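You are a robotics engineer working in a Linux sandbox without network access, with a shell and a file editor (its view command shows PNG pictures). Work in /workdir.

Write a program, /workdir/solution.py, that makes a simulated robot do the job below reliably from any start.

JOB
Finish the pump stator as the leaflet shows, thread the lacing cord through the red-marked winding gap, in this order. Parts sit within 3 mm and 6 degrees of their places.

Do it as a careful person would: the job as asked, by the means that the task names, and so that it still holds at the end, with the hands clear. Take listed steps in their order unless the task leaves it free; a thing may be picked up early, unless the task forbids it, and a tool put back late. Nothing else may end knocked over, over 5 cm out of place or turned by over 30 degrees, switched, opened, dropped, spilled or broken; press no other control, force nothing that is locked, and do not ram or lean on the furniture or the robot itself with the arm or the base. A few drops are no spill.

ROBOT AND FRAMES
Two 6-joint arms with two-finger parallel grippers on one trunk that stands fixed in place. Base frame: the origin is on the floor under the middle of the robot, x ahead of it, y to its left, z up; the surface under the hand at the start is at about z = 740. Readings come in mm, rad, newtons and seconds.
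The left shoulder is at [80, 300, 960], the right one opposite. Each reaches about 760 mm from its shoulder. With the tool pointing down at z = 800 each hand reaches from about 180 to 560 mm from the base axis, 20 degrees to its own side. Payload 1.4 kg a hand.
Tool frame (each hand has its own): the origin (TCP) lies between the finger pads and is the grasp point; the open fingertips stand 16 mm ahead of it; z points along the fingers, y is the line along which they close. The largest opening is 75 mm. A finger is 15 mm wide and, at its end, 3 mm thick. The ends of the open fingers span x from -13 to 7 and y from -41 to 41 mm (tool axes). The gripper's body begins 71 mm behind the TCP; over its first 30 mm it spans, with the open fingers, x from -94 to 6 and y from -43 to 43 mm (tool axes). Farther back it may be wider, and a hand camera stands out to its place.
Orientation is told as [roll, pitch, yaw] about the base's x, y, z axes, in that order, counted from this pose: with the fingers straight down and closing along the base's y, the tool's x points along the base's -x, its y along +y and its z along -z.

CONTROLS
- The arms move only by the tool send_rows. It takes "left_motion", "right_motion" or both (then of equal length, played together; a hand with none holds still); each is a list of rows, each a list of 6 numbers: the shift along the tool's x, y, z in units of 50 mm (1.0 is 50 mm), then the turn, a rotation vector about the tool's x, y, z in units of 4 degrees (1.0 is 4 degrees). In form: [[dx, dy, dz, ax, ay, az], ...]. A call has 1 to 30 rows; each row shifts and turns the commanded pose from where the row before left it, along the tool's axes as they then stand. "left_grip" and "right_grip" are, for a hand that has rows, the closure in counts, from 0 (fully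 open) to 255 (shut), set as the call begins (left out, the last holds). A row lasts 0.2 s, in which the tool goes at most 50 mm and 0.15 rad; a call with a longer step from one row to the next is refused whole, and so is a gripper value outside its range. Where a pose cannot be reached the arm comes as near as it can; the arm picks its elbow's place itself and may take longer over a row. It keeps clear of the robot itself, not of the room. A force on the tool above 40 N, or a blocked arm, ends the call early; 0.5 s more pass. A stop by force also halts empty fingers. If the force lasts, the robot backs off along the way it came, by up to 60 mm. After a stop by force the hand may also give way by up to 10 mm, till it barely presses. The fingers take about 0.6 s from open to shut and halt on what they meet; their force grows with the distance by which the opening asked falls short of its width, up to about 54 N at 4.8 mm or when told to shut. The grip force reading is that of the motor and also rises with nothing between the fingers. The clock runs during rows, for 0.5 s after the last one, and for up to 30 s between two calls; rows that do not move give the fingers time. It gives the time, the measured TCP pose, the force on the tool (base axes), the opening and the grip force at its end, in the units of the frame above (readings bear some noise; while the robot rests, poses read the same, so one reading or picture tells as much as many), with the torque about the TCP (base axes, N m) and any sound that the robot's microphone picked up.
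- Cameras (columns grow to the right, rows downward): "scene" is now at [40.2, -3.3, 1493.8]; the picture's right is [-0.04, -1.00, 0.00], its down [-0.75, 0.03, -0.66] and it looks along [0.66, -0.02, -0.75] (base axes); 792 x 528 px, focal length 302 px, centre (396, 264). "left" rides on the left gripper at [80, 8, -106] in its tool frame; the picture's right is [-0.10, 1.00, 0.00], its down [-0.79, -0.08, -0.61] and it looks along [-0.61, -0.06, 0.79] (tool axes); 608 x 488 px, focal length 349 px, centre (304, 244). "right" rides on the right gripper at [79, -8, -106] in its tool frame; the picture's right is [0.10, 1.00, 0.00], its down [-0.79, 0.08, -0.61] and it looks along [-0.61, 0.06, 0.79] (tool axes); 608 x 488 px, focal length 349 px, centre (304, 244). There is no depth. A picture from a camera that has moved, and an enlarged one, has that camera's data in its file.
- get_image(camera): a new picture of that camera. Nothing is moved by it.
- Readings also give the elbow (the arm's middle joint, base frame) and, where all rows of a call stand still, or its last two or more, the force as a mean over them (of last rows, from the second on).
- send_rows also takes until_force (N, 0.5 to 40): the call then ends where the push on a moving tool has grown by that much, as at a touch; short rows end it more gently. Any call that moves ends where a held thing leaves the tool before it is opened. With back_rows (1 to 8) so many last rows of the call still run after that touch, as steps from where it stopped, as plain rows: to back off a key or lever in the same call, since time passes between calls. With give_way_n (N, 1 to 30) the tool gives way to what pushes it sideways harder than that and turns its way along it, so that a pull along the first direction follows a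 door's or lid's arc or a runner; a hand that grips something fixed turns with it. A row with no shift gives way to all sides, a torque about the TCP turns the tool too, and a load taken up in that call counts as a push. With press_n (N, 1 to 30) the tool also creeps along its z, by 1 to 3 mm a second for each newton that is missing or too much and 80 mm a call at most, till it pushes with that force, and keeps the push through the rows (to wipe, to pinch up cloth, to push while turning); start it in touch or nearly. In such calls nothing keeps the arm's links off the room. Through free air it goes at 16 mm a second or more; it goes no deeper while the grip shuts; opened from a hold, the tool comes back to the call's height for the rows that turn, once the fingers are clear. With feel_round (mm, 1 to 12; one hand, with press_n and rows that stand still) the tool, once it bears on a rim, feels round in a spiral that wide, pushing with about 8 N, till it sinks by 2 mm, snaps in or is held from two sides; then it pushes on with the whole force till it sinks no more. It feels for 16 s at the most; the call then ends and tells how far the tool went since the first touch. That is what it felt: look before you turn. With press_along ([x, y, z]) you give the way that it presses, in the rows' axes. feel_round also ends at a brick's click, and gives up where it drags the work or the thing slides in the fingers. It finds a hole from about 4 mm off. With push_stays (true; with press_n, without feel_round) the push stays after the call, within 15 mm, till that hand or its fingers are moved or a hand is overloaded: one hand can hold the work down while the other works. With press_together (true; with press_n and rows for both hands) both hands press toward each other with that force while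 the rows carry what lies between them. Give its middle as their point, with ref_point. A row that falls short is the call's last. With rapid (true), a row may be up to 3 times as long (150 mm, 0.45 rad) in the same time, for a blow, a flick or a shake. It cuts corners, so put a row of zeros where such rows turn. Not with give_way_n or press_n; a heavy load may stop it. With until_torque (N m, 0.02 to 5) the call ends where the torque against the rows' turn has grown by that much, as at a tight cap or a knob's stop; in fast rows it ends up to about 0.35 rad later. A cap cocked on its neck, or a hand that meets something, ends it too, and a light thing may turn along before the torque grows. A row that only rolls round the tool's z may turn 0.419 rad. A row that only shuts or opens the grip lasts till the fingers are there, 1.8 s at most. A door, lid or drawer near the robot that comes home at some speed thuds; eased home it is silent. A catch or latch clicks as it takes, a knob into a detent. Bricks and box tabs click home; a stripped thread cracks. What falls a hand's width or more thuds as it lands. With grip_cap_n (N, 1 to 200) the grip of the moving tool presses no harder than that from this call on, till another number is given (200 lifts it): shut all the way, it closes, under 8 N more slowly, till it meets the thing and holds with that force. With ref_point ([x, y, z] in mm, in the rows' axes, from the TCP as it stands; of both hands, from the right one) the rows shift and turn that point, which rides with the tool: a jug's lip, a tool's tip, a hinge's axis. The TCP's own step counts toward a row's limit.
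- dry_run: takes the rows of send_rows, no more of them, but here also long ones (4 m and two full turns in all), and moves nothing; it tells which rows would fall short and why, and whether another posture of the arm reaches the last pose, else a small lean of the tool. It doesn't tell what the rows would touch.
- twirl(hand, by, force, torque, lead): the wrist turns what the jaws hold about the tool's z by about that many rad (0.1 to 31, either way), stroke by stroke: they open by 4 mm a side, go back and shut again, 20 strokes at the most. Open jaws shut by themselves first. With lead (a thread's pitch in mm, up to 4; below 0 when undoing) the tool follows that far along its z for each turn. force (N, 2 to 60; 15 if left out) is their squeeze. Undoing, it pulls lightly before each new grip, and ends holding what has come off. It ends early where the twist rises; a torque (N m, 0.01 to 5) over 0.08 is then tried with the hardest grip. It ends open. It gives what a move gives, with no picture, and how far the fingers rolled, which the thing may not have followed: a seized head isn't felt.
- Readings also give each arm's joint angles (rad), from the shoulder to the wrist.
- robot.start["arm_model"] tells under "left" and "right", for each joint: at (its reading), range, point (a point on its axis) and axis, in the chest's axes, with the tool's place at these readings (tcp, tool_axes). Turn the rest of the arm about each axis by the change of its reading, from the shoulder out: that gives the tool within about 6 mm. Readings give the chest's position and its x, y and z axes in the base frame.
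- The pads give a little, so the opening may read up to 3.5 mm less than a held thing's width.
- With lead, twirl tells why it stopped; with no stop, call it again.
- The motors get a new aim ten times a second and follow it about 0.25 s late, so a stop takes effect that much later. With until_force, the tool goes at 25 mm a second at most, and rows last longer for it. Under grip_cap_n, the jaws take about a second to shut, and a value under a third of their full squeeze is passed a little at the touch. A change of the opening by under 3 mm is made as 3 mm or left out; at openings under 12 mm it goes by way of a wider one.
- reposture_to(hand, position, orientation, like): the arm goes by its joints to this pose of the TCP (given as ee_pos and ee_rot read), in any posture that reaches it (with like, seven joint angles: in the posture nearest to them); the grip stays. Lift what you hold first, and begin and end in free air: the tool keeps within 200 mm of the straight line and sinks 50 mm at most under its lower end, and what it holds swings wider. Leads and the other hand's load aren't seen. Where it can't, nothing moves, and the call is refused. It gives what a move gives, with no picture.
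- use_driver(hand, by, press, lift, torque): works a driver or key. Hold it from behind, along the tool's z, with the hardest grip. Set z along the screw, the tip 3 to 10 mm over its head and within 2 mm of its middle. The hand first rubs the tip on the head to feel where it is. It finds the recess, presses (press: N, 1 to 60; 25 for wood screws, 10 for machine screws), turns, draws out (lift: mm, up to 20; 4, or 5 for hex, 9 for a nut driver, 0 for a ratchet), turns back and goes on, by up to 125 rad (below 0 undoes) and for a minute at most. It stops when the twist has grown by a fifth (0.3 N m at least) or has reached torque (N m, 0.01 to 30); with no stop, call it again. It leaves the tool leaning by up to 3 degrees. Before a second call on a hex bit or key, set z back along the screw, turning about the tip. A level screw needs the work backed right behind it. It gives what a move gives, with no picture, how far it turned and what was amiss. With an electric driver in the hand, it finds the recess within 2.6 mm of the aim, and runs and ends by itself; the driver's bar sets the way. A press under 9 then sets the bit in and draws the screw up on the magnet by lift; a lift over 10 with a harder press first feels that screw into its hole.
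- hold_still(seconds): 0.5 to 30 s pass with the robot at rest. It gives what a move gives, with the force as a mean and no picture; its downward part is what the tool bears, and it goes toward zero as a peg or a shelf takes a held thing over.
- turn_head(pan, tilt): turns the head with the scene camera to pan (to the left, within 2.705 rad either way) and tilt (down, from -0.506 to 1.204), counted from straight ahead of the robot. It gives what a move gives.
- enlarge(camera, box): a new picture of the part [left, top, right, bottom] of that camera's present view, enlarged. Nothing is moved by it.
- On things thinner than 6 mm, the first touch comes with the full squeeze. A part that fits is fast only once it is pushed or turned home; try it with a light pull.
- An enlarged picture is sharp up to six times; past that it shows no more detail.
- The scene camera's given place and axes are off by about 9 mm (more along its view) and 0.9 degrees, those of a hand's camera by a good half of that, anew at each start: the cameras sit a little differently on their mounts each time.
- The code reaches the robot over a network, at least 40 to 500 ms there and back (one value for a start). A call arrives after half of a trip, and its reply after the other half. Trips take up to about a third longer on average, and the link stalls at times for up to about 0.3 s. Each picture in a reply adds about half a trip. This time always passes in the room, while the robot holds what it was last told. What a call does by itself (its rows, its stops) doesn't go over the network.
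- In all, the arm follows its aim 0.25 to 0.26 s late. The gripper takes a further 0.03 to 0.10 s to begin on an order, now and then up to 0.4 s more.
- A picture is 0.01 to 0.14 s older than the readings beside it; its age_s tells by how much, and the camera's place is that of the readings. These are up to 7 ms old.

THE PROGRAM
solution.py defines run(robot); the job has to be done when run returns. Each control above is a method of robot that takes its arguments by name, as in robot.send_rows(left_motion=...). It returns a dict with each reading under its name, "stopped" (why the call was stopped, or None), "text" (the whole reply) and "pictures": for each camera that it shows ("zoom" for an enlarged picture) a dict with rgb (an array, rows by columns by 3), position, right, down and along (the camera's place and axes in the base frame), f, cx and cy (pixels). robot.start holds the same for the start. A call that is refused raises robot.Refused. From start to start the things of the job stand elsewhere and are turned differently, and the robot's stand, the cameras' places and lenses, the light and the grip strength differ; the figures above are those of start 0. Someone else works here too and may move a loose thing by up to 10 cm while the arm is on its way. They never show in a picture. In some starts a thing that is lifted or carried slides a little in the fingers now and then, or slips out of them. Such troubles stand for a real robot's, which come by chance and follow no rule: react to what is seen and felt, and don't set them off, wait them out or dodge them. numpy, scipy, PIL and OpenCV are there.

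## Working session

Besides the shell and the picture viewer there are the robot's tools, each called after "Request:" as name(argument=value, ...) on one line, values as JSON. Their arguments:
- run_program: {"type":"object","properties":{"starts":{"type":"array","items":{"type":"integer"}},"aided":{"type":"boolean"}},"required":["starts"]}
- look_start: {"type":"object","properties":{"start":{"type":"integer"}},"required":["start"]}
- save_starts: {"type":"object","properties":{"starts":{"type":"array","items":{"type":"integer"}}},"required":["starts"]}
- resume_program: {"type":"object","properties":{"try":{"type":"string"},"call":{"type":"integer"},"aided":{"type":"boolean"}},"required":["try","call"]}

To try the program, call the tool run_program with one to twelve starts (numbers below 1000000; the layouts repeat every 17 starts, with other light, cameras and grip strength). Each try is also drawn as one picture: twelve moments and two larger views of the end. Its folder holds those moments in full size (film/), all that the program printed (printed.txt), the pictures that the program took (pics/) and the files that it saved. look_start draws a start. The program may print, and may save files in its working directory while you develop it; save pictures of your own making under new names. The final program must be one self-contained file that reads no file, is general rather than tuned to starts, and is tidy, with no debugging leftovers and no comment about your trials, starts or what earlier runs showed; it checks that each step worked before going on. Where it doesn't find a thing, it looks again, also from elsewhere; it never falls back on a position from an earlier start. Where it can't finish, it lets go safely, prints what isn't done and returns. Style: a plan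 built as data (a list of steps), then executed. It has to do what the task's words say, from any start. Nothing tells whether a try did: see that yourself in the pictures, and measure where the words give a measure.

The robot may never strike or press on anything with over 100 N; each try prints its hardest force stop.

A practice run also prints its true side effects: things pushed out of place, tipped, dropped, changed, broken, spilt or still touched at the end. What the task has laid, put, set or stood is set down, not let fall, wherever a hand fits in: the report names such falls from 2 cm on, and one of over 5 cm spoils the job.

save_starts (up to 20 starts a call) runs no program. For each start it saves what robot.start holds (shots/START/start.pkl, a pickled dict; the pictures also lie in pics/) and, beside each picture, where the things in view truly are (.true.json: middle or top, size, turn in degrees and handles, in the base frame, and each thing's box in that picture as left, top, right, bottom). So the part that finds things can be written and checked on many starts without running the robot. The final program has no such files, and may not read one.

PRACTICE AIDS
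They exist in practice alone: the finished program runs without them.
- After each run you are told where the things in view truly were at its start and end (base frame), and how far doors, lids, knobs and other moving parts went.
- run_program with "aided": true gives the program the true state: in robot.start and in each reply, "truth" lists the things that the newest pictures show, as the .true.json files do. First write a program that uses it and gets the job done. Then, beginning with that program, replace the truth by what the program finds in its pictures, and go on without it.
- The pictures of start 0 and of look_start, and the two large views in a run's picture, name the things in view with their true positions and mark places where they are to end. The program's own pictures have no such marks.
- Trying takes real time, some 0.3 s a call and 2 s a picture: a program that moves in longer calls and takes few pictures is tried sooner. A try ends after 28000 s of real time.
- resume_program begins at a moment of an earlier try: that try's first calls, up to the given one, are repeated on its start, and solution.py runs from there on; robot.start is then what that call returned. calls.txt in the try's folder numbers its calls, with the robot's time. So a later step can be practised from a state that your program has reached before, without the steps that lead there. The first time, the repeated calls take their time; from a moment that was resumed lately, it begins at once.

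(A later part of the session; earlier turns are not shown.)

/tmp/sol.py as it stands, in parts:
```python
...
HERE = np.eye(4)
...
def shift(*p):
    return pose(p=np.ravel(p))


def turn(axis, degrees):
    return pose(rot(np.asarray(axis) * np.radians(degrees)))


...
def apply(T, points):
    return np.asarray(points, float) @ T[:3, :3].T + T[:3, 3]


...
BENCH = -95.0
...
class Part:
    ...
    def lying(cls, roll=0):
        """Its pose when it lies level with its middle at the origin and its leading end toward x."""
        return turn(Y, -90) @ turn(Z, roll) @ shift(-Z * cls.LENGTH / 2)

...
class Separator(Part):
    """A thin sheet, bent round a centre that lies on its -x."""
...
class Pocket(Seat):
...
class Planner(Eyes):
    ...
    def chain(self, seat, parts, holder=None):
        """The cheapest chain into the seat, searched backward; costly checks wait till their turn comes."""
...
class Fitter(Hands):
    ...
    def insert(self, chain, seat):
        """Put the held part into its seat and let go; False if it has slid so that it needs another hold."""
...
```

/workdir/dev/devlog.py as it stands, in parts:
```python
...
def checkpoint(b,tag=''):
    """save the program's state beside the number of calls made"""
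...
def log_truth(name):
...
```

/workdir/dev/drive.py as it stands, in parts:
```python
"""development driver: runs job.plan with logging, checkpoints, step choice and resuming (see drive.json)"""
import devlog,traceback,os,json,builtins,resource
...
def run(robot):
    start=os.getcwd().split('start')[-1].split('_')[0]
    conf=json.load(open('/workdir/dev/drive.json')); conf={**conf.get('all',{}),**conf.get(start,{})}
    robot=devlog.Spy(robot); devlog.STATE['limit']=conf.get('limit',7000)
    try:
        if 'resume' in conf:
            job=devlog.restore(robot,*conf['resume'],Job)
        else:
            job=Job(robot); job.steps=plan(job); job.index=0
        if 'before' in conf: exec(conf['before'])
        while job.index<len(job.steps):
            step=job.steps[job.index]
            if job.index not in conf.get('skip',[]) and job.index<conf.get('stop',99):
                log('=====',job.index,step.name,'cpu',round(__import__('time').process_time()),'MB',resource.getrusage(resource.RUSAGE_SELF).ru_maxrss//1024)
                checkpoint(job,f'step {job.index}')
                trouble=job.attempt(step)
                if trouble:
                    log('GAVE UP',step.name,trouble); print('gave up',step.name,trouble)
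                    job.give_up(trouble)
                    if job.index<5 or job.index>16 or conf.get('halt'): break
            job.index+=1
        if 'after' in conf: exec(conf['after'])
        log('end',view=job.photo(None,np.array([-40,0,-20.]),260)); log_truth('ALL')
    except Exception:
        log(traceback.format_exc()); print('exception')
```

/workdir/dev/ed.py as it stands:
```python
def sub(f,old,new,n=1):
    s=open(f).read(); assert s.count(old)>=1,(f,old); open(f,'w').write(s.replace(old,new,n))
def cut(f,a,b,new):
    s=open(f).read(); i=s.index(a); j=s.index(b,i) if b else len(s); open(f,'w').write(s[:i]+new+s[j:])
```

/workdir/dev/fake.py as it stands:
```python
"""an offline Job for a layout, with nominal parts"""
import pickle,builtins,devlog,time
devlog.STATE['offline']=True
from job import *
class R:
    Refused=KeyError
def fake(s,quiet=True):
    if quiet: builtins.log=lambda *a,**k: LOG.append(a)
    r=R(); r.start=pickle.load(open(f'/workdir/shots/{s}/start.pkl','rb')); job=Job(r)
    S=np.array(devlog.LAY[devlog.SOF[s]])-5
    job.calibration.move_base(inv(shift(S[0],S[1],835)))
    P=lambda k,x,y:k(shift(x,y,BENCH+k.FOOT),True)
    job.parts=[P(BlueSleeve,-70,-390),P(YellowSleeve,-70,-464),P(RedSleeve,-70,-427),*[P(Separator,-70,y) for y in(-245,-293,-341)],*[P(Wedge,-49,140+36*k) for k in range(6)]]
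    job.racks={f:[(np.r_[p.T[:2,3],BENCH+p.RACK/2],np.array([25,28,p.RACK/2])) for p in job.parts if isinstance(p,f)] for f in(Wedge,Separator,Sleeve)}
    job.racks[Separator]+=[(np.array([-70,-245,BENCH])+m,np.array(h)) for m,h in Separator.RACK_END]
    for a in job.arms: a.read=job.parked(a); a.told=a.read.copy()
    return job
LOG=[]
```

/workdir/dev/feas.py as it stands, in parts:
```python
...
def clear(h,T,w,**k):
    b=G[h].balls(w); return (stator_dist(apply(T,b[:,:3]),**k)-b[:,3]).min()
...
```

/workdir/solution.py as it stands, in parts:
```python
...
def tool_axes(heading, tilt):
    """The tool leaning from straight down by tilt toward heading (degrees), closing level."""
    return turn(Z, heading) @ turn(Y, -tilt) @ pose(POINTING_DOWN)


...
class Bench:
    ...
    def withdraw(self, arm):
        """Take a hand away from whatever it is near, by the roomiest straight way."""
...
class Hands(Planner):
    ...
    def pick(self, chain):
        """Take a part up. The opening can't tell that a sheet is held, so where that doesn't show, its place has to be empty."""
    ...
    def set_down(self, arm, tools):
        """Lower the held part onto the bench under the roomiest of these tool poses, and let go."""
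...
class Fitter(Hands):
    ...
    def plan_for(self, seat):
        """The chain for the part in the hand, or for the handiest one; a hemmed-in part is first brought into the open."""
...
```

```bash
cd /workdir/dev; cat lace.py devlog.py
```

```text
from work import *

# ---------------------------------------------------------------- threading the cord


def bodkin_pose(tail, yaw, pitch):
    """The bodkin with its tail here, turned from the gap's line by yaw and its point raised by pitch."""
    return shift(tail) @ turn(Z, Stator.GAP + yaw) @ turn(Y, 90 + pitch) @ shift(-Z * Bodkin.LENGTH)


class Lacer(Fitter):
    PULL = 22.0
    PUSHER = shift(Gripper.BACK[1][-1], 0, Gripper.TIP) @ inv(tool_axes(0, 54))
    WIDE, NARROW = 18.0, 8.0

    def push_on(self, seat):
        """Close the fingers loosely round the cord, and push the bodkin in by its tail as far as the stack's rim lets them."""
        arm, part = seat.arm, seat.part
        start = shift(part.tail * (1, 1, 0) + 3 * seat.out + Z * 2) @ turn(Z, Stator.GAP + 180) @ inv(self.PUSHER)
        if apart(arm.tool, start)[0] > 25:
            self.travel(arm, arm.joints_for(shift(Z * 20 + seat.out * 12) @ start), 16)
            self.sight_stator(self.photo(arm, part.tail, 150), 12)
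        self.settle(arm, seat.over(start, 11), 2)
        self.lead(arm, HERE, start, -seat.out, 3, seat.FORCE)
        log("pinch", view=self.photo(arm.partner, part.tail, 120))
        arm.rest(4, opening=2.6)
        log("cord", arm.opening)
        goal = station(Stator.GAP, Stator.OUTSIDE - 3.5, 3) @ turn(Z, 180)
        self.lead(arm, self.PUSHER, goal, -seat.out, 4, seat.FORCE, 0.4)
        log("pushed", view=self.photo(arm.partner, part.centre, 120))
        arm.rest(4, opening=12)
        arm.glide(seat.over(arm.aim, 8), 5, 0)
        arm.glide(shift(Z * 35 + seat.out * 12) @ arm.aim, 8, 0)

    def bore_poses(self, seat):
        """The tool's poses in the bore, as near the gap as its fingers get when they are wide and when they are narrow."""
        arm = seat.arm
        for tilt in range(22, 48, 2):
            tools = [station(Stator.GAP, radius, -3) @ tool_axes(180, tilt) @ shift(-Gripper.FRONT, 0, -Gripper.TIP)
                     for radius in range(29, 8, -1)]
            poses = [next((tool for tool in tools if self.room_at(arm, tool, opening, seat.part) > gap), None)
                     for opening, gap in ((self.WIDE, 1.2), (self.NARROW, -1.0))]
            if poses[0] is not None and arm.spare(poses[0]) > 8:
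                log("bore", tilt, [apply(T, (7, 0, 16)) @ seat.out for T in poses], arm.spare(poses[0]))
                return poses
        raise Trouble("the bodkin's point can't be reached")

    def look_over(self, seat, tool):
        """From over the ring, find how far the bodkin still stands out of the gap; a point that is off its line is pushed back."""
        arm = seat.arm
        for _ in range(5):
            self.travel(arm, arm.joints_for(shift(Z * 55 + seat.out * 40) @ tool), self.WIDE)
            self.sight_stator(self.photo(arm, Z * 15 + seat.out * 25, 170), 12)
            self.examine(seat, [arm.partner] * 3)
            push = seat.remedy(seat.part)
            if not push:
                return seat.offset(seat.part.T)[0]
            self.nudge(seat, *push)
        raise Trouble("the bodkin's point stays off the gap's line")

    def take_point(self, seat, wide, narrow):
        """Grip the bodkin behind its taper, where it stands out into the bore."""
        arm, part = seat.arm, seat.part
        arm.glide(shift(Z * 52 + seat.out * 22) @ wide, pause=0)
        self.settle(arm, shift(Z * 3) @ wide @ shift(-Z * 18), 2.5)
        self.sight_stator(self.photo(arm, Z * 15 + seat.out * 25, 150), 4)
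        self.lead(arm, HERE, wide, wide[:3, 2], 4, seat.FORCE)
        arm.rest(3, opening=self.NARROW)
        arm.glide(narrow @ inv(arm.tool) @ arm.aim, 2)
        log("astride", twist_to(narrow, arm.tool), arm.force, view=self.photo(arm, part.centre, 100))
        arm.rest(4, opening=0)
        log("closed", arm.opening, twist_to(narrow, arm.tool), arm.force, view=self.photo(arm, part.centre, 100))
        if arm.opening < 1.2:
            arm.rest(3, opening=self.NARROW)
            arm.glide(shift(Z * 52 + seat.out * 22) @ wide, 8)
            return False
        part.T = shift(-Z * 5) @ seat.over(seat.T, seat.offset(part.T)[0])
        arm.keep(part, Hold(inv(part.T) @ arm.tool, arm.opening + 1.5))
        return True

    def change_ends(self, seat):
        """Bring the bodkin, let go in the gap, into the fingers by its point."""
        wide, narrow = self.bore_poses(seat)
        edge = apply(narrow, (Gripper.FRONT, 0, Gripper.TIP - 5)) @ seat.out
        tools = [seat.arm.tool, wide, shift(Z * 55 + seat.out * 40) @ wide]
        self.post(seat.arm, tools, apply(seat.T, seat.part.spine(*seat.part.SHOWN)), seat.part)
        for attempt in range(6):
            self.push_on(seat)
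            bite = edge - (Stator.OUTSIDE - Bodkin.LENGTH + self.look_over(seat, wide))
            log("bite", bite)
            checkpoint(self, "pushed")
            if bite > 11 - 2 * attempt:
                if self.take_point(seat, wide, narrow):
                    return
                self.look_over(seat, wide)
        raise Trouble("the fingers keep missing the bodkin's point")

    def pull(self, arm, goal):
        """Take the held bodkin to this pose, making up for what the arm trails by."""
        if not arm.held:
            raise Trouble("the bodkin has slipped from the fingers")
        if not arm.glide(shift(np.clip(arm.lag, -6, 6)) @ goal @ inv(arm.in_hand), 4.5, until_force=self.PULL):
            raise Trouble(f"the cord would not run: {arm.stopped}")
        arm.held.T = arm.tool @ arm.in_hand
        log("pulled", arm.held.tail, arm.force, arm.opening, view=self.photo(None, (arm.held.tail + (-50, -50, 0)) / 2, 260))
        log_truth("bodkin")

    def resting_way(self, arm):
        """The held bodkin's way down to a free spot, on the side away from the separators and past the gap if it can be."""
        out, options = station(Stator.GAP)[:3, 0], []
        for angle, radius, yaw in itertools.product(range(150, 240, 10), range(110, 170, 10), range(-45, 76, 15)):
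            tail = station(angle, radius, BENCH + 2)[:3, 3]
            way = np.array([bodkin_pose(tail + Z * height, yaw, pitch) for height, pitch in ((215, 20), (120, 14), (60, 8), (18, 4))])
            if arm.spare(way @ inv(arm.in_hand)).min() > 15:
                options.append((max(tail @ out, 45) + radius + abs(yaw) / 5, len(options), way))
        for _, _, way in sorted(options):
            if all(self.clearance(arm, joints) > 12 for joints in arm.joints_for(way @ inv(arm.in_hand))):
                return way
        raise Trouble("there is no place to lay the bodkin")

    def draw_out(self, seat):
        """Take the bodkin by its point and draw it into the bore, raising the point as the tail comes clear of the ring."""
        if not seat.part.seated:
            self.fit(seat)
        if not seat.arm.held:
            self.change_ends(seat)
        self.park(seat.arm.partner)
        for radius, height, pitch in ((58, 6, 5), (44, 8, 14), (26, 9, 24)):
            if seat.part.tail @ seat.out > radius:
                self.pull(seat.arm, bodkin_pose(seat.out * radius + Z * height, 0, pitch))
        if seat.part.tail @ seat.out > Stator.BORE - 5:
            raise Trouble("the bodkin sticks in the gap")
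        seat.part.seated = False

    def draw_through(self, seat):
        """Lift the bodkin out of the bore, and on till the cord's slack has come through the gap."""
        arm = seat.arm
        tops = [bodkin_pose(seat.out * radius + Z * 200, 0, pitch) for radius in (70, 35) for pitch in (30, 20, 40)]
        if seat.part.tail[2] < 40:
            self.pull(arm, bodkin_pose(seat.out * 26 + Z * 50, 0, 26))
        self.pull(arm, max(tops, key=lambda top: min(arm.spare(top @ inv(arm.in_hand)), 30)))
        checkpoint(self, "drawn")

    def lay_down(self, seat):
        arm = seat.arm
        if arm.held:
            for goal in self.resting_way(arm):
                self.pull(arm, goal)
            self.lead(arm, arm.in_hand, shift(-Z * 26) @ goal, -Z, 3)
            seat.part.T = shift(-Z * 18) @ goal
            self.back_off(arm, 20)
"""development logging: log() prints to log.txt and keeps overlays"""
import builtins,time,os,pickle,cv2,numpy as np
import vision
np.set_printoptions(precision=2,suppress=True,linewidth=200)
T0=time.time(); N=[0]; STATE={'calls':0}
def fmt(a):
    if isinstance(a,(float,np.floating)): return f'{a:.2f}'
    if isinstance(a,np.ndarray) and a.shape==(6,) and STATE.get('deg',True): return str(np.r_[a[:3],np.degrees(a[3:])])
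    return str(a).replace('np.float64','').replace('np.float32','').replace('array','')
def overlay(view,items):
    im=view.rgb.copy()
    for shape,T in items:
        e=vision.seen_edges(shape,T,view)
        if len(e)==0: continue
        e=vision.moved(T,e); px,n,_=vision.image_edges(view,e); off,st=vision.seek_edges(view,e,2.5)
        for p,o,s in zip(px,off,st):
            cv2.circle(im,(int(round(p[0])),int(round(p[1]))),1,(0,255,0) if s>0.2 and abs(o)<1.2 else (255,0,255),-1)
    return im[::-1,::-1] if view.size[0]<700 else im
def log(*a,view=None,items=()):
    tag=''
    if view is not None and not STATE.get('offline'):
        os.makedirs('ov',exist_ok=True); N[0]+=1; tag=f'[ov{N[0]}]'
        cv2.imwrite(f'ov/{N[0]:03d}.jpg',overlay(view,items)[:,:,::-1])
        pickle.dump(dict(png=cv2.imencode('.png',view.rgb)[1],f=view.f,centre=view.centre,T=view.T,items=[(type(s).__name__,T) for s,T in items]),open(f'ov/{N[0]:03d}.pkl','wb'))
    line=f"{time.time()-T0:5.0f} c{STATE.get('calls',0)} t{STATE.get('time',0):.0f} "+' '.join(fmt(x) for x in a)+' '+tag
    if STATE.get('offline'): print(line)
    else:
        with open('log.txt','a') as f: f.write(line+'\n')
builtins.log=log
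class Spy:
    """counts calls, keeps the truth"""
    def __init__(s,robot):
        s.r=robot; s.start=robot.start; s.Refused=robot.Refused; s.truth=robot.start.get('truth')
        log('wall clock',time.time())
    def __getattr__(s,name):
        def call(**k):
            if time.time()-T0>STATE.get('limit',1e9) or os.path.exists('STOP') or os.path.exists('/workdir/dev/STOP'): raise RuntimeError('time limit')
            r=getattr(s.r,name)(**k); STATE['calls']=STATE.get('calls',0)+1
            if 'time' in r: STATE['time']=r['time']
            if r.get('truth'): s.truth=STATE['truth']=r['truth']
            if r.get('stopped'): log('STOPPED',r['stopped'])
            snd=[l for l in r.get('text','').split('\n') if 'sound' in l or 'heard' in l or 'short' in l]
            if snd: log('TEXT',snd)
            return r
        return call
import copy
def checkpoint(b,tag=''):
    """save the program's state beside the number of calls made"""
    if STATE.get('offline'): return
    holders=[b]+b.arms; robot=b.robot
    for h in holders: h.robot=None
    try:
        os.makedirs('cp',exist_ok=True); pickle.dump(b,open(f"cp/{STATE['calls']}.pkl",'wb'))
    finally:
        for h in holders: h.robot=robot
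    log('CHECKPOINT',STATE['calls'],tag)
builtins.checkpoint=checkpoint
def restore(robot,run,call,cls=None):
    b=pickle.load(open(f'/workdir/runs/{run}/cp/{call}.pkl','rb')); STATE['calls']=call
    if cls: b.__class__=cls
    for h in [b]+b.arms: h.robot=robot
    for a in b.arms:
        if not hasattr(a,'untrimmed'): a.untrimmed=None
        if not hasattr(a,'expected'): a.expected=a.in_hand
    if isinstance(b.racks,list):
        import shapes; r=b.racks; b.racks={shapes.Sleeve:r[:3],shapes.Separator:r[3:6]+r[12:],shapes.Wedge:r[6:12]}
    for p in b.parts: p.__dict__={**type(p)(p.T).__dict__,**p.__dict__}
    for st in getattr(b,'steps',[]):
        for a in st.arguments:
            if type(a).__name__=='Gap': a.__dict__.update(type(a)().__dict__)
    return b
def load(run,k):
    d=pickle.load(open(f'/workdir/runs/{run}/ov/{k:03d}.pkl','rb'))
    rgb=cv2.imdecode(d['png'],1); T=d['T']
    v=vision.View(dict(rgb=rgb,f=d['f'],cx=d['centre'][0]+.5,cy=d['centre'][1]+.5,right=T[:3,0],down=T[:3,1],along=T[:3,2],position=T[:3,3]))
    v.items=d['items']; return v

LAY=[(600,50),(550,50),(550,0),(600,0),(550,100),(500,150),(550,-50),(600,-50)]
SOF={0:0,1:1,4:1,5:1,9:1,13:1,15:1,2:2,3:3,8:3,14:3,6:4,12:4,7:5,16:5,10:6,11:7}
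def log_truth(name):
    if STATE.get('offline'): return
    S=np.r_[LAY[SOF[int(os.getcwd().split('start')[-1].split('_')[0])%17]],840]-5
    out=[]
    for t in STATE.get('truth',[]) if isinstance(STATE.get('truth',[]),list) else STATE['truth']['things']:
        kind=t['name'].split()[-1]
        if kind in('wedge','separator','sleeve','bodkin') and (name=='ALL' or kind==name.split()[-1]):
            c=np.array(t['centre'])-S; r=np.hypot(*c[:2])
            if r<100: out.append(f"{t['name'][:1]}{kind[:2]} a{np.degrees(np.arctan2(c[1],c[0])):.1f} r{r:.1f} z{c[2]:.0f} t{t['tilt']} y{t['yaw']:.0f}")
            elif kind=='bodkin' or t['tilt']>8: out.append(f"{t['name']} {c} t{t['tilt']} y{t['yaw']:.0f}")
    log('TRUTH',' | '.join(out))
builtins.log_truth=log_truth
```

```bash
cd /workdir/dev; sed -n '/^class Part/,/^class Sleeve/p' shapes.py; cat arm.py
```

```text
class Part:
    """A loose part. Its frame has the origin at the end that goes in first, and z along its length.

    In its rack, which is RACK high, that end stands FOOT over the bench. SHOWN is the stretch that shows when it is in place.
    It may lie at any of the ROLLS; LOOKALIKES are the turns that can't be told from afar then. A search is SURE at that rating.
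    """

    TURNS, ROLLS, LOOKALIKES, CORD, SURE = (0, 180), (0,), (HERE, turn(Z, 90)), np.inf, 0.45
    seated = lost = False

    def __init__(self, T, racked=False):
        self.T, self.home, self.racked = T, T, racked
        self.middle = Z * self.LENGTH / 2
        self.half = np.r_[self.HALF, self.LENGTH / 2]
        self.spots = np.vstack([line(corner, corner + Z * self.LENGTH, 4) for corner in level_ring(self.HALF, 0)])

    @classmethod
    def symmetries(cls):
        return [flip @ turn(Z, angle) for flip in (HERE, shift(Z * cls.LENGTH) @ turn(X, 180)) for angle in cls.TURNS]

    def twins(self):
        """The poses that this part may be taken to have; one from a rack keeps its sides as they are."""
        return [self.T] if self.racked else [self.T @ S for S in self.symmetries()]

    def edges(self, eye):
        return contour(self.CORNERS, eye, self.CUE)

    def distance(self, points):
        return box_distance(points, self.middle, self.half)

    @classmethod
    def lying(cls, roll=0):
        """Its pose when it lies level with its middle at the origin and its leading end toward x."""
        return turn(Y, -90) @ turn(Z, roll) @ shift(-Z * cls.LENGTH / 2)

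    def favour(self, view, T):
        """What else in a picture speaks for this pose."""
        return 0.0

    @property
    def centre(self):
        return apply(self.T, self.middle)

    def spine(self, low, high):
        return line(Z * low, Z * high, 3)


class Wedge(Part):
    NAME, CUE, HALF, LENGTH = "slot wedge", (1.0, -1.4, 0, 0), (1.5, 4.5), 62.0
    FOOT, RACK, SHOWN = 8.0, 28.0, (55, 62)
    CORNERS = np.vstack([level_ring((1, 3.5), 0), level_ring(HALF, 2), level_ring(HALF, 60), level_ring((1, 3.5), 62)])


class Sleeve(Part):
from body import *

# ---------------------------------------------------------------- moving an arm


class Trouble(Exception):
    """A step did not work out."""


class Unreachable(Trouble):
    """An arm can't get to where it is wanted; nothing has moved."""


class Lost(Trouble):
    """A part is not where it should be."""

    def __init__(self, part):
        super().__init__(f"the {part.NAME} is not where it should be")
        self.part = part


class Arm:
    """An arm's readings, the joint angles it was last told, and what is known of its errors."""

    WIDEST = 75.0
    PLAY = np.radians([0.1, 0.06, 0.06, 0.12, 0.18, 0.2])

    def __init__(self, robot, name):
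        self.robot, self.name = robot, name
        first, shoulder = np.add(robot.start["arm_model"][name]["point"][:2], robot.start["chest position"])
        self.on_base = Linkage(shift(first[0], first[1], shoulder[2]))
        self.linkage = Linkage(self.on_base.root)
        self.gripper = Gripper(np.sign(first[1]))
        self.offsets, self.untrimmed = np.zeros(6), None
        self.note(robot.start)
        self.told = self.read.copy()
        picture = robot.start["pictures"][name]
        self.mount = inv(self.tool) @ View(picture).told
        self.lens = picture["f"], np.array(picture["rgb"].shape[1::-1])
        self.held = self.hold = self.in_hand = self.expected = self.partner = self.stopped = None

    def note(self, reply):
        R = Rotation.from_euler("xyz", reply[self.name + "_ee_rot"]).as_matrix() @ POINTING_DOWN
        self.read = self.on_base.solve(pose(R, reply[self.name + "_ee_pos"]))[0]
        self.opening = reply[self.name + "_opening"]
        self.force = np.array(reply.get(self.name + "_mean force", reply[self.name + "_wrist_force"]))

    @property
    def joints(self):
        return self.read + self.offsets

    @property
    def tool(self):
        return self.linkage.tool(self.joints)

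    @property
    def aim(self):
        """Where the tool would be if the joints did just as they were told."""
        return self.linkage.tool(self.told + self.offsets)

    @property
    def lag(self):
        return twist_to(self.tool, self.aim)[:3]

    @property
    def camera(self):
        return self.tool @ self.mount

    def joints_for(self, T):
        return self.linkage.solve(T)[0]

    def spare(self, T):
        return self.linkage.spare(T, self.offsets)

    def limbs(self, joints):
        frames = self.linkage.frames(joints)
        elbow, wrist, hand = (frames[k][:3, 3] for k in (2, 3, 4))
        return frames[-1], [(elbow, wrist, 38), (wrist, hand, 52)]

    def balls(self, joints, opening, carrying=True):
        """The tool's pose, and rows of centre and radius that cover forearm, hand and load."""
        T, limbs = self.limbs(joints)
        hand = self.gripper.balls(opening)
        rows = [np.c_[apply(T, hand[:, :3]), hand[:, 3]]]
        rows += [np.insert(line(a, b, 25), 3, radius, 1) for a, b, radius in limbs]
        if self.held and carrying:
            rows.append(np.insert(apply(T @ self.in_hand, self.held.spots), 3, 0, 1))
        return T, np.vstack(rows)

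    def distance(self, points, joints, opening):
        T, limbs = self.limbs(joints)
        found = np.min([rod_distance(points, *limb) for limb in limbs], 0)
        local = apply(inv(T), points)
        rough = np.linalg.norm(local - (0, 0, -70), axis=1) - 140
        near = rough < 30
        rough[near] = self.gripper.distance(local[near], opening)
        return np.minimum(found, rough)

    def follow(self, path, opening=None, **options):
        """Run through these true joint angles, one row each; False if something stopped the arm."""
        if opening is not None:
            options[self.name + "_grip"] = int(np.clip(round(255 * (1 - opening / self.WIDEST)), 0, 255))
        for first in range(0, len(path), 30):
            chunk = np.array(path[first:first + 30]) - self.offsets
            poses = [self.linkage.tool(joints) for joints in [self.told, *chunk]]
            steps = [inv(a) @ b for a, b in zip(poses, poses[1:])]
            rows = [[*(step[:3, 3] / 50), *(np.degrees(rotvec(step[:3, :3])) / 4)] for step in steps]
            reply = self.robot.send_rows(**{self.name + "_motion": rows}, **options)
            trailing = self.told - self.read
            for arm in (self, self.partner):
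                arm.note(reply)
            self.stopped = reply["stopped"] or ("out of reach" if "out of reach" in reply["text"] else None)
            self.told = self.read + trailing * (not reply["stopped"]) if self.stopped else chunk[-1]
            for arm in (self, self.partner):
                slipped = f"({arm.name} hand): the held thing left" in (self.stopped or "")
                if arm.held and (slipped or arm.opening < arm.hold.width / 3 - 0.4):
                    arm.held.T = arm.tool @ arm.in_hand
                    raise Lost(arm.held)
            if self.stopped:
                return False
        return True

    def swing(self, start, goal, step=36.0):
        """Joint angles on the straight way between two postures, a row apart."""
        samples = [self.linkage.tool(joints) for joints in np.linspace(start, goal, 6)]
        gaps = np.array([apart(a, b) for a, b in zip(samples, samples[1:])])
        rows = 5 * max((gaps / (step, min(step / 5, 7.5))).max(), np.abs(goal - start).max() / 5 / 0.14)
        return list(np.linspace(start, goal, int(rows) + 2)[1:])

    def straight(self, start, goal, step=12.0):
        """Joint angles on the straight way between two tool poses."""
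        distance, angle = apart(start, goal)
        rows = int(max(distance / step, angle / min(step / 2, 7))) + 1
        twist = twist_to(start, goal)
        return [self.joints_for(nudged(start, twist * (k + 1) / rows)) for k in range(rows)]

    def glide(self, goal, step=12.0, pause=3, **options):
        path = self.straight(self.aim, goal, step)
        return self.follow(path + path[-1:] * pause, **options)

    def rest(self, rows=1, **options):
        return self.follow([self.told + self.offsets] * rows, **options)

    @property
    def trimmed(self):
        return self.untrimmed is not None

    def trim(self, T):
        """Correct the arm's place by T, for the neighbourhood of this posture."""
        if not self.trimmed:
            self.untrimmed = self.linkage.root
        self.linkage.root = squared(T @ self.linkage.root)

    def untrim(self):
        if self.trimmed:
            self.linkage.root, self.untrimmed = self.untrimmed, None

    def keep(self, part, hold):
        self.held, self.hold = part, hold
        self.in_hand = self.expected = inv(hold.T)

    def let_go(self, gape):
        self.held = None
        self.rest(4, opening=self.hold.width + gape)

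    def sensitivity(self, point):
        """How a pose seen at this point shifts with each joint's offset and with the camera's mount."""
        frames = self.linkage.frames(self.joints)
        columns = []
        for T, axis in zip(frames, self.linkage.AXES):
            axis = T[:3, :3] @ axis
            columns.append(np.r_[np.cross(axis, point - T[:3, 3]), axis])
        return np.hstack([np.array(columns).T, leverage(frames[-1], point)])


class Calibration:
    """A Kalman filter over the robot's place at the stator, its joint offsets and its camera mounts."""

    def __init__(self, arms):
        self.slices = {arm: slice(6 + 12 * k, 18 + 12 * k) for k, arm in enumerate(arms)}
        each = np.r_[np.radians([1.0, 1.0, 1.0, 2.5, 2.5, 2.5]), spread(6, 0.5)]
        self.P = np.diag(np.r_[12, 12, 3, np.radians([0.01, 0.01, 1.0]), each, each] ** 2)

    def move_base(self, T):
        for arm in self.slices:
            arm.linkage.root = T @ arm.linkage.root
            if arm.trimmed:
                arm.untrimmed = T @ arm.untrimmed

    def set_mount(self, arm, mount, covariance):
        arm.mount = mount
        block = slice(self.slices[arm].start + 6, self.slices[arm].stop)
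        self.P[block, block] = covariance + np.diag(spread(0.3, 0.05) ** 2)

    def model(self, arm, point):
        H = np.zeros((6, len(self.P)))
        H[:, self.slices[arm]] = arm.sensitivity(point)
        H[:, :6] = np.eye(6)
        H[:3, 3:6] = -cross_matrix(point)
        play = H[:, self.slices[arm]][:, :6] * arm.PLAY
        return H, play @ play.T + np.diag(spread(0.5, 0.1) ** 2)

    def doubt(self, arm, point):
        """The covariance of where this arm's camera would see a pose that is fixed to the bench."""
        H, noise = self.model(arm, point)
        return H @ self.P @ H.T + noise

    def learn(self, arm, seen, covariance):
        """Take in a sighting of the stator, given in the camera's frame."""
        total = np.zeros(len(self.P))
        for _ in range(3):
            found = arm.camera @ seen
            H, noise = self.model(arm, found[:3, 3])
            gain = self.P @ H.T @ np.linalg.inv(H @ self.P @ H.T + noise + 4 * covariance)
            change = gain @ (twist_to(found, HERE) + H @ total) - total
            total += change
            self.move_base(nudged(HERE, change[:6]))
            for each, block in self.slices.items():
                each.offsets = each.offsets + change[block][:6]
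                each.mount = nudged(HERE, change[block][6:]) @ each.mount
        self.P = (np.eye(len(self.P)) - gain @ H) @ self.P
        joints = np.arange(6) + self.slices[arm].start
        self.P[joints, joints] += (0.3 * arm.PLAY) ** 2
```

```bash
cd /workdir/dev; cat > /tmp/t1.py <<'E'
import sys; sys.path.insert(0,'/workdir/dev')
from fake import *
import time
for lay in (0,2,7):
    job=fake(lay)
    seat=Pocket(-22.5)
    for roll in Separator.ROLLS:
        for x,y,yaw in ((-150,-120,0),(-120,-180,70),(-170,-60,140),(20,-170,30)):
            p=Separator(HERE); T=turn(Z,yaw)@Separator.lying(roll)
            T=shift(x,y,BENCH-apply(T,p.spots)[:,2].min())@T
            p.T=T; p.racked=False
            job.parts[3]=p
            t=time.time(); LOG.clear()
            c=job.chain(seat,[p])
            print(lay,roll,(x,y,yaw),LOG[-1][1:3] if c else None,round(time.time()-t,1))
E
timeout 550 ./py /tmp/t1.py
```

```text
0 0 (-150, -120, 0) (np.float64(80.92140277623128), [('left', 74), ('right', 35)]) 15.6
0 0 (-120, -180, 70) (np.float64(80.92140277623042), [('left', 74), ('right', 35)]) 2.1
0 0 (-170, -60, 140) (np.float64(74.07739474550318), [('left', 78), ('right', 32)]) 2.1
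0 0 (20, -170, 30) None 18.3
0 180 (-150, -120, 0) (np.float64(68.31019849784454), [('left', 83), ('right', 32)]) 2.0
0 180 (-120, -180, 70) (np.float64(68.31019849784444), [('left', 83), ('right', 32)]) 2.1
0 180 (-170, -60, 140) (np.float64(66.98350998968813), [('left', 165), ('right', 32)]) 2.0
0 180 (20, -170, 30) None 2.2
2 0 (-150, -120, 0) (np.float64(80.92140277623128), [('left', 164), ('right', 35)]) 15.3
2 0 (-120, -180, 70) (np.float64(81.05607440033967), [('left', 164), ('right', 35)]) 2.6
2 0 (-170, -60, 140) (np.float64(73.93548138163918), [('left', 78), ('right', 31)]) 2.6
2 0 (20, -170, 30) None 18.6
2 180 (-150, -120, 0) (np.float64(68.13049996297374), [('left', 83), ('right', 31)]) 2.6
2 180 (-120, -180, 70) (np.float64(68.1304999629732), [('left', 161), ('right', 31)]) 2.7
2 180 (-170, -60, 140) (np.float64(67.12923367611481), [('left', 165), ('right', 32)]) 2.5
2 180 (20, -170, 30) None 2.8
7 0 (-150, -120, 0) (np.float64(73.62571984681327), [('left', 78), ('right', 31)]) 14.5
7 0 (-120, -180, 70) (np.float64(80.92140277623147), [('left', 74), ('right', 35)]) 2.7
7 0 (-170, -60, 140) (np.float64(73.62571984681284), [('left', 78), ('right', 31)]) 2.7
7 0 (20, -170, 30) None 22.7
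7 180 (-150, -120, 0) (np.float64(66.7458175615046), [('left', 165), ('right', 32)]) 3.2
7 180 (-120, -180, 70) (np.float64(68.1304999629732), [('left', 161), ('right', 31)]) 3.1
7 180 (-170, -60, 140) (np.float64(66.7458175615046), [('left', 75), ('right', 32)]) 3.1
7 180 (20, -170, 30) None 3.5
```

```bash
cd /workdir/dev; nproc; ./py - <<'E'
from ed import *
sub('drive.py',"""                checkpoint(job,f'step {job.index}')
""","""                checkpoint(job,f'step {job.index}')
                if str(job.index) in conf.get('at',{}): exec(conf['at'][str(job.index)],{**globals(),'job':job,'step':step})
""")
import json
def lay(x,y,h,roll):
    return f"""
chain=job.plan_for(step.arguments[0]); job.pick(chain); arm=chain.links[0][0]
job.set_down(arm,[shift({x},{y},0)@tool_axes({h},60)@turn(Z,{roll})])
job.withdraw(arm)
job.parts=[p for p in job.parts if not isinstance(p,Separator)]+[p for p in job.parts if isinstance(p,Separator)]
for p in job.parts:
    if isinstance(p,Separator) and not p.lost: p.seated=True
log_truth('separator'); checkpoint(job,'laid')
"""
c={"all":{"limit":2400,"skip":[5,6,7,8,9,10],"stop":12},
"157":{"at":{"11":lay(-170,-110,20,55)}},"158":{"at":{"11":lay(-150,-140,0,-55)}},
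"159":{"at":{"11":lay(-190,-200,30,55)}},"160":{"at":{"11":lay(-130,-110,40,-55)}}}
json.dump(c,open('drive.json','w'))
E
printf "import sys\nsys.path.insert(0,'/workdir/dev')\nfrom drive import run\n" > /workdir/solution.py; cat eyes.py; sed -n '/^class Separator/,/^class Bodkin/p' shapes.py
```

```text
2
from bench import *

# ---------------------------------------------------------------- looking


class Eyes(Bench):
    AREA = np.array([(-85, -60, BENCH), (275, 500, 50)])

    def photo(self, arm, point, span):
        """A picture that covers span mm round the point, from an arm's camera or (None) the head's."""
        T, (f, size) = (arm.camera, arm.lens) if arm else (self.head, self.head_lens)
        local = apply(inv(T), point)
        half = size / 2 / np.clip(size[1] * local[2] / (span * f), 1, 6)
        middle = np.clip(size / 2 + f * local[:2] / max(local[2], 1), half, size - half)
        box = [float(value) for value in (*(middle - half), *(middle + half))]
        view = View(self.robot.enlarge(camera=arm.name if arm else "scene", box=box)["pictures"]["zoom"], T)
        view.arm = arm
        return view

    def screen(self, view, target):
        """Tell the view what may stand in front of the target."""
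        view.screens = [self.solid_for(view.arm, view.T, target)]
        return view

    def solid_for(self, watcher, camera, target, other=None):
        """What may hide the target from an arm's camera, with the other arm as it stands or in the posture given."""
        def solid(points):
            inside = np.zeros(len(points), bool)
            if target is not self.stator:
                near = (np.abs(points) < 96).all(1)
                inside[near] = self.stator.solid(points[near]) | (self.stator.lead_distance(points[near]) < 0.7)
            boxes = [(part.T, part.middle, part.half + 1.5) for part in self.parts if part is not target and not part.lost]
            for T, middle, half in boxes + [(HERE, *box) for box in self.boxes]:
                if np.linalg.norm(apply(T, middle) - points[0]) < 200:
                    inside |= (np.abs(apply(inv(T), points) - middle) < half).all(1)
            for arm in self.arms:
                if arm is watcher:
                    local = apply(arm.mount @ inv(camera), points)
                    near = (np.abs(local - (-40, 0, -35)) < (55, 65, 56)).all(1)
                    inside[near] |= arm.gripper.distance(local[near], arm.opening) < 0.8
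                else:
                    inside |= arm.distance(points, arm.joints if other is None else other, arm.opening) < 2.5
            return inside
        return solid

    def sight_stator(self, view, tries=1):
        """Set a hand camera's picture right by the stator in it, and learn from that. Gives the fit's covariance."""
        arm = view.arm
        doubt = np.diag(spread(1.5, 0.3) ** 2)
        if not arm.trimmed:
            doubt = 3 * doubt + 2 * self.calibration.doubt(arm, np.zeros(3))
        fit = locate(self.stator, [self.screen(view, self.stator)], HERE, doubt, tries)
        if fit.share < 0.42:
            other = locate(self.stator, [view], HERE, doubt + np.diag(spread(5, 0.6) ** 2), 12)
            log("  stator wide", fit.share, fit.count, "->", other.share, other.count, twist_to(HERE, other.T))
            fit = other if other.share > 0.52 and other.count > 80 else fit
        log("stator", arm.name, fit.share, fit.count, twist_to(HERE, fit.T), view=view, items=[(self.stator, fit.T)])
        if fit.count < 20 or fit.share < np.interp(fit.count, (20, 60, 120), (0.8, 0.5, 0.4)):
            return None
        seen = inv(view.T) @ fit.T
        if not arm.trimmed and fit.count > 60:
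            self.calibration.learn(arm, seen, fit.covariance)
        arm.trim(inv(arm.camera @ seen))
        view.T = arm.camera
        return fit.covariance

    def vantages(self, arm, point, elevations, distances, count=8000):
        """Camera poses and their joint angles, drawn at random, that show the point clear of the arm's own fingers."""
        def draw(*spans):
            return self.chance.uniform(*np.transpose(spans), (count, len(spans)))

        looks = Rotation.from_euler("ZYZ", draw((-180, 180), np.add(elevations, 90), (-180, 180)), degrees=True)
        cameras = np.tile(HERE, (count, 1, 1))
        cameras[:, :3, :3] = (looks * Rotation.from_euler("XY", draw((-22, -17), (-22, 22)), degrees=True)).as_matrix()
        cameras[:, :3, 3] = point - looks.apply(Z) * draw(distances)
        cameras = cameras[arm.spare(cameras @ inv(arm.mount)) > 12]
        return cameras, arm.joints_for(cameras @ inv(arm.mount))

    def shown(self, arm, camera, points, target, other=None):
        """The share of the points that this arm's camera would see from there."""
        local = apply(inv(camera), points)
        framed = (np.abs(local[:, :2]) < local[:, 2:] * arm.lens[1] / arm.lens[0] / 2.2).all(1)
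        return (framed & ~hidden(points, camera[:3, 3], self.solid_for(arm, camera, target, other))).mean()

    @staticmethod
    def nearness(arm):
        return lambda sights, postures: np.abs(postures - arm.joints).max(1)

    def vantage(self, arm, points, target, cost, elevations, distances, others=(), stay=False):
        """A cheap posture that shows the points and keeps clear of the other arm in these postures, from farther off if need be."""
        cameras, postures = self.vantages(arm, points.mean(0), elevations, distances)
        if stay and np.linalg.norm(points.mean(0) - arm.camera[:3, 3]) < distances[1] + 30:
            cameras, postures = np.r_[[arm.camera], cameras], np.r_[[arm.told + arm.offsets], postures]
        options = []
        for k in np.argsort(cost(unit(points.mean(0) - cameras[:, :3, 3]), postures))[:1500]:
            if all(self.elbow_room(arm, postures[k], other) > 35 for other in others) and self.clearance(arm, postures[k], 25) > 18:
                options.append((self.shown(arm, cameras[k], points, target, *others[:1]) - len(options) / 200, k))
                if options[-1][0] > 0.85 or len(options) > 40:
                    break
        if not options and distances[1] < 350:
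            return self.vantage(arm, points, target, cost, elevations, (distances[1], distances[1] + 150), others, stay)
        if not options:
            log("no vantage", arm.name)
            raise Unreachable(f"the {arm.name} camera has no place to look from")
        log("vantage", arm.name, max(options)[0], len(options), cameras[max(options)[1]][:3, 3] - points.mean(0))
        return postures[max(options)[1]]

    def find_mount(self, arm):
        """Find where the camera sits on its hand from the open fingers in its picture."""
        R = arm.mount[:3, :3]
        doubt = np.diag(spread(1, 0.5) ** 2)
        doubt[:3, :3] = R @ np.diag([5.0, 5.0, 9.0]) ** 2 @ R.T
        view = self.photo(arm, apply(arm.tool, (0, 0, -5)), 125)
        view.T = arm.mount
        fit = locate(Fingers(arm.opening), [view], HERE, doubt, 24, 5)
        log("mount", arm.name, fit.share, twist_to(HERE, fit.T), view=view, items=[(Fingers(arm.opening), fit.T)])
        if fit.share > 0.75:
            self.calibration.set_mount(arm, inv(fit.T) @ arm.mount, fit.covariance)
        return fit.share > 0.75

    def find_stator(self):
        """Find the copper ring in the head's picture, then the whole stator in an enlarged one."""
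        picture = self.robot.get_image(camera="scene")["pictures"]["scene"]
        view = View(picture)
        self.head, self.head_lens = view.told, (view.f, view.size)
        grid = np.stack(np.meshgrid(np.arange(300, 800, 4.0), np.arange(-450, 450, 4.0), 740 - BENCH + 25), -1)[:, :, 0]
        radius = 4 * np.hypot(*np.meshgrid(np.arange(-25, 26), np.arange(-25, 26)))
        ring, beside = np.abs(radius - 60) < 9, (radius < 35) | (np.abs(radius - 89) < 9)
        copper = sample(view.shades, view.project(grid)[0]) @ np.float32(COPPER)
        score = cv2.filter2D(copper, -1, ring / ring.sum() - beside / beside.sum())
        peaks = np.argwhere(score == cv2.dilate(score, np.ones((25, 25), np.uint8)))
        for peak in sorted(map(tuple, peaks), key=lambda peak: -score[peak])[:2]:
            view = self.photo(None, grid[peak], 240)
            for yaw in (0, 0, 7, -7, 15, -15):
                guess = shift(grid[peak] - Z * 25) @ turn(Z, yaw)
                fit = locate(self.stator, [view], guess, np.r_[9, 9, 9, np.radians([1, 1, 2])], 20)
                log("scene", fit.share, fit.count, fit.T[:3, 3], view=view, items=[(self.stator, fit.T)])
                if fit.share > 0.55:
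                    self.head = inv(fit.T) @ view.told
                    middle = view.at_height(view.project(fit.T[:3, 3])[0], 740 - BENCH)
                    self.calibration.move_base(inv(shift(middle) @ turn(Z, np.degrees(rotvec(fit.T[:3, :3])[2]) / 2)))
                    return True
        return False

    def calibrate(self, arm, sightings=4):
        """Look at the stator from several unlike postures to learn the arm's errors."""
        options = [joints for joints in self.vantages(arm, Z * 15, (38, 65), (210, 300))[1]
                   if arm.linkage.tool(joints)[2, 3] > 135][:60]
        visited, good = [], 0
        for _ in range(sightings + 4):
            usable = [joints for joints in options if self.clearance(arm, joints) > 25]
            if visited:
                joints = max(usable, key=lambda joints: min(np.linalg.norm(joints - old) for old in visited))
            else:
                joints = min(usable, key=lambda joints: np.abs(joints[4:]).sum())
            visited.append(joints)
            self.travel(arm, joints, 0)
            good += self.sight_stator(self.photo(arm, Z * 15, 190 if good else 260), 30 if good < 3 else 10) is not None
            if good == sightings:
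                return
        raise Trouble(f"the {arm.name} camera could not find the stator")

    def search(self, kind, view, poses, floor, keep):
        """Rated fits of this kind of part, posed like one of these but anywhere on the bench; nothing shows under floor."""
        shape, slopes, guesses = kind(HERE), slopes_of(view, kind.CUE), []
        view.screens = [lambda points: points[:, 2] < floor]
        for T, column in itertools.product(poses, np.linspace(0.1, 0.9, 5)):
            centre = apply(T, shape.middle)
            middle = view.at_height(view.size * (column, 0.5), centre[2])
            here = shift(middle - centre) @ T
            edges = moved(here, shape.edges(apply(inv(here), view.T[:3, 3])))
            edges = edges[(edges[:, 2] > floor - 0.5) & (edges[:, 9:] == kind.CUE).all(1)]
            guesses += [(score, middle + way, shift(way) @ here) for score, way in scan(view, slopes, edges, middle, 4)
                        if score > 0.2 and (np.abs(middle + way - self.AREA[0]) < self.AREA[1]).all()]
        centres = np.reshape([centre for _, centre, _ in guesses], (-1, 3))
        behind = hidden(centres, view.T[:3, 3], lambda points: (np.hypot(points[:, 0], points[:, 1]) < 80) & (points[:, 2] < 35))
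        rated = []
        for score, centre, T in sorted(itertools.compress(guesses, ~behind), key=lambda guess: -guess[0]):
            if len(rated) < keep and sum(np.linalg.norm(apply(fit.T, shape.middle) - centre) < 15 for _, fit in rated) < 4:
                fit = refine(shape, [view], T, np.r_[6, 6, 1.2, np.radians([1.5, 1.5, 5])], (5, 4, 3, 2))
                rated.append((score * fit.share, fit))
        return sorted(rated, key=lambda sighting: -sighting[0])

    def overviews(self, *rounds):
        """Pictures of places on the bench; each round of places is shown by the head's camera and then by the hands'."""
        for places in rounds:
            points = [np.r_[place, BENCH + 15] for place in places]
            for arm in self.arms:
                if not arm.held:
                    self.park(arm)
            yield from (self.photo(None, point, 240) for point in points)
            for point in points:
                arm = min(self.arms, key=lambda arm: np.linalg.norm(arm.linkage.root[:3, 3] - point))
                with contextlib.suppress(Unreachable):
                    self.travel(arm, self.vantage(arm, point[None], None, self.nearness(arm), (55, 85), (280, 360)))
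                    yield self.photo(arm, point, 240)

    def survey(self, wanted):
        """Find the parts that stand in their racks; wanted tells how many there are of each kind."""
        sightings, self.parts = {kind: [] for kind in wanted}, []
        places = [(x, y) for x in (-60, -230, 60) for y in (235, -230, -430, 430, 0)]
        for number, view in enumerate(self.overviews(places)):
            found, strictness = [], 1 if number < len(places) else 0.7
            for kind, count in wanted.items():
                sightings[kind] += self.search(kind, view, [shift(0, 0, BENCH + kind.FOOT)], BENCH + kind.RACK, 24)
                log(kind.NAME, [(round(m, 2), fit.T[:3, 3].round()) for m, fit in sorted(sightings[kind], key=lambda s: -s[0])][:8])
                count += len(found)
                for merit, fit in sorted(sightings[kind], key=lambda sighting: -sighting[0]):
                    place = fit.T[:2, 3]
                    free = all(np.hypot(*(place - part.T[:2, 3])) > 20 for part in found)
                    if free and len(found) < count and merit > kind.SURE * strictness:
                        found.append(kind(fit.T, racked=True))
            if len(found) == sum(wanted.values()):
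                break
        else:
            raise Trouble("not all parts are to be seen")
        self.parts = found
        self.racks = {family: [(np.r_[part.T[:2, 3], BENCH + part.RACK / 2], np.array([25, 28, part.RACK / 2]))
                               for part in found if isinstance(part, family)] for family in (Wedge, Separator, Sleeve)}
        first = max((middle * (1, 1, 0) for middle, _ in self.racks[Separator]), key=lambda place: place[1])
        self.racks[Separator] += [(first + middle + Z * BENCH, np.array(half)) for middle, half in Separator.RACK_END]

    def sightings(self, part):
        """Poses in which a part may be lying, each with the camera that saw it, searching outward from where it was."""
        place = part.centre[:2]
        grid = sorted(itertools.product((-240, -90, 60), range(-400, 401, 200)), key=lambda each: np.linalg.norm(each - place))
        poses = [shift(Z * (BENCH + 6)) @ turn(Z, yaw) @ part.lying(roll) for yaw in range(0, 180, 6) for roll in part.ROLLS]
        tried = [other.centre for other in self.standing([part])]
        for view in self.overviews([place], grid[:6], grid[6:]):
            fits = self.search(type(part), view, poses, BENCH, 16)
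            log("lying", part.NAME, [(round(m, 2), round(f.merit, 2), apply(f.T, part.middle).round(), f.T[:3, 2].round(2)) for m, f in fits[:4]],
                view=view, items=[(part, fit.T) for _, fit in fits[:1]])
            for rating, fit in fits:
                centre = apply(fit.T, part.middle)
                tethered = np.linalg.norm(centre - Stator.KNOT) < part.CORD + part.LENGTH
                if rating > 0.2 and tethered and all(np.linalg.norm(centre - other) > 22 for other in tried):
                    tried.append(centre)
                    yield fit.T, view.T
class Separator(Part):
    """A thin sheet, bent round a centre that lies on its -x."""

    NAME, CUE, HALF, LENGTH = "phase separator", STRAW, (0.5, 17.0), 28.0
    FOOT, RACK, SHOWN = 12.0, 20.0, (20, 28)
    RADIUS, SPAN, TURNS, ROLLS, SURE = 60.0, 16.3, (0,), (0, 180), 0.38
    LOOKALIKES = [shift(Z * 14) @ turn(X, spin) @ turn(Z, roll) @ shift(-Z * 14) for spin in (0, 90) for roll in (0, 180)]
    # Their rack goes on in a plate with the bodkin's two rests: middles, from the last separator, and half sizes.
    RACK_END = (((-1, 31, 10), (25, 7, 10)), ((-1, 82, 2), (14, 44, 2)), ((-1, 77, 7), (10, 3, 7)), ((-1, 117, 7), (10, 3, 7)))

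    def __init__(self, T, racked=False):
        super().__init__(T, racked)
        self.spots = np.array([self.on_sheet(angle, z) for angle in np.linspace(-self.SPAN, self.SPAN, 9)
                               for z in np.linspace(0, self.LENGTH, 6)])
        joints = np.array([[self.on_sheet(angle, z, out) for z in (0, self.LENGTH) for out in (-self.HALF[0], self.HALF[0])]
                           for angle in np.linspace(-self.SPAN, self.SPAN, 6)])
        self.pieces = np.concatenate([joints[:-1], joints[1:]], 1)

    def on_sheet(self, angle, z, out=0.0):
        return station(angle, self.RADIUS + out, z)[:3, 3] - X * self.RADIUS

    def spine(self, low, high):
        return self.spots[(self.spots[:, 2] >= low) & (self.spots[:, 2] <= high)]

    def edges(self, eye):
        return outline(self.pieces, eye, self.CUE)

    def distance(self, points):
        x, y, z = (points + X * self.RADIUS).T
        return box_distance(np.c_[np.hypot(x, y) - self.RADIUS, np.arctan2(y, x) * self.RADIUS, z], self.middle, self.half)


class Bodkin(Part):
```

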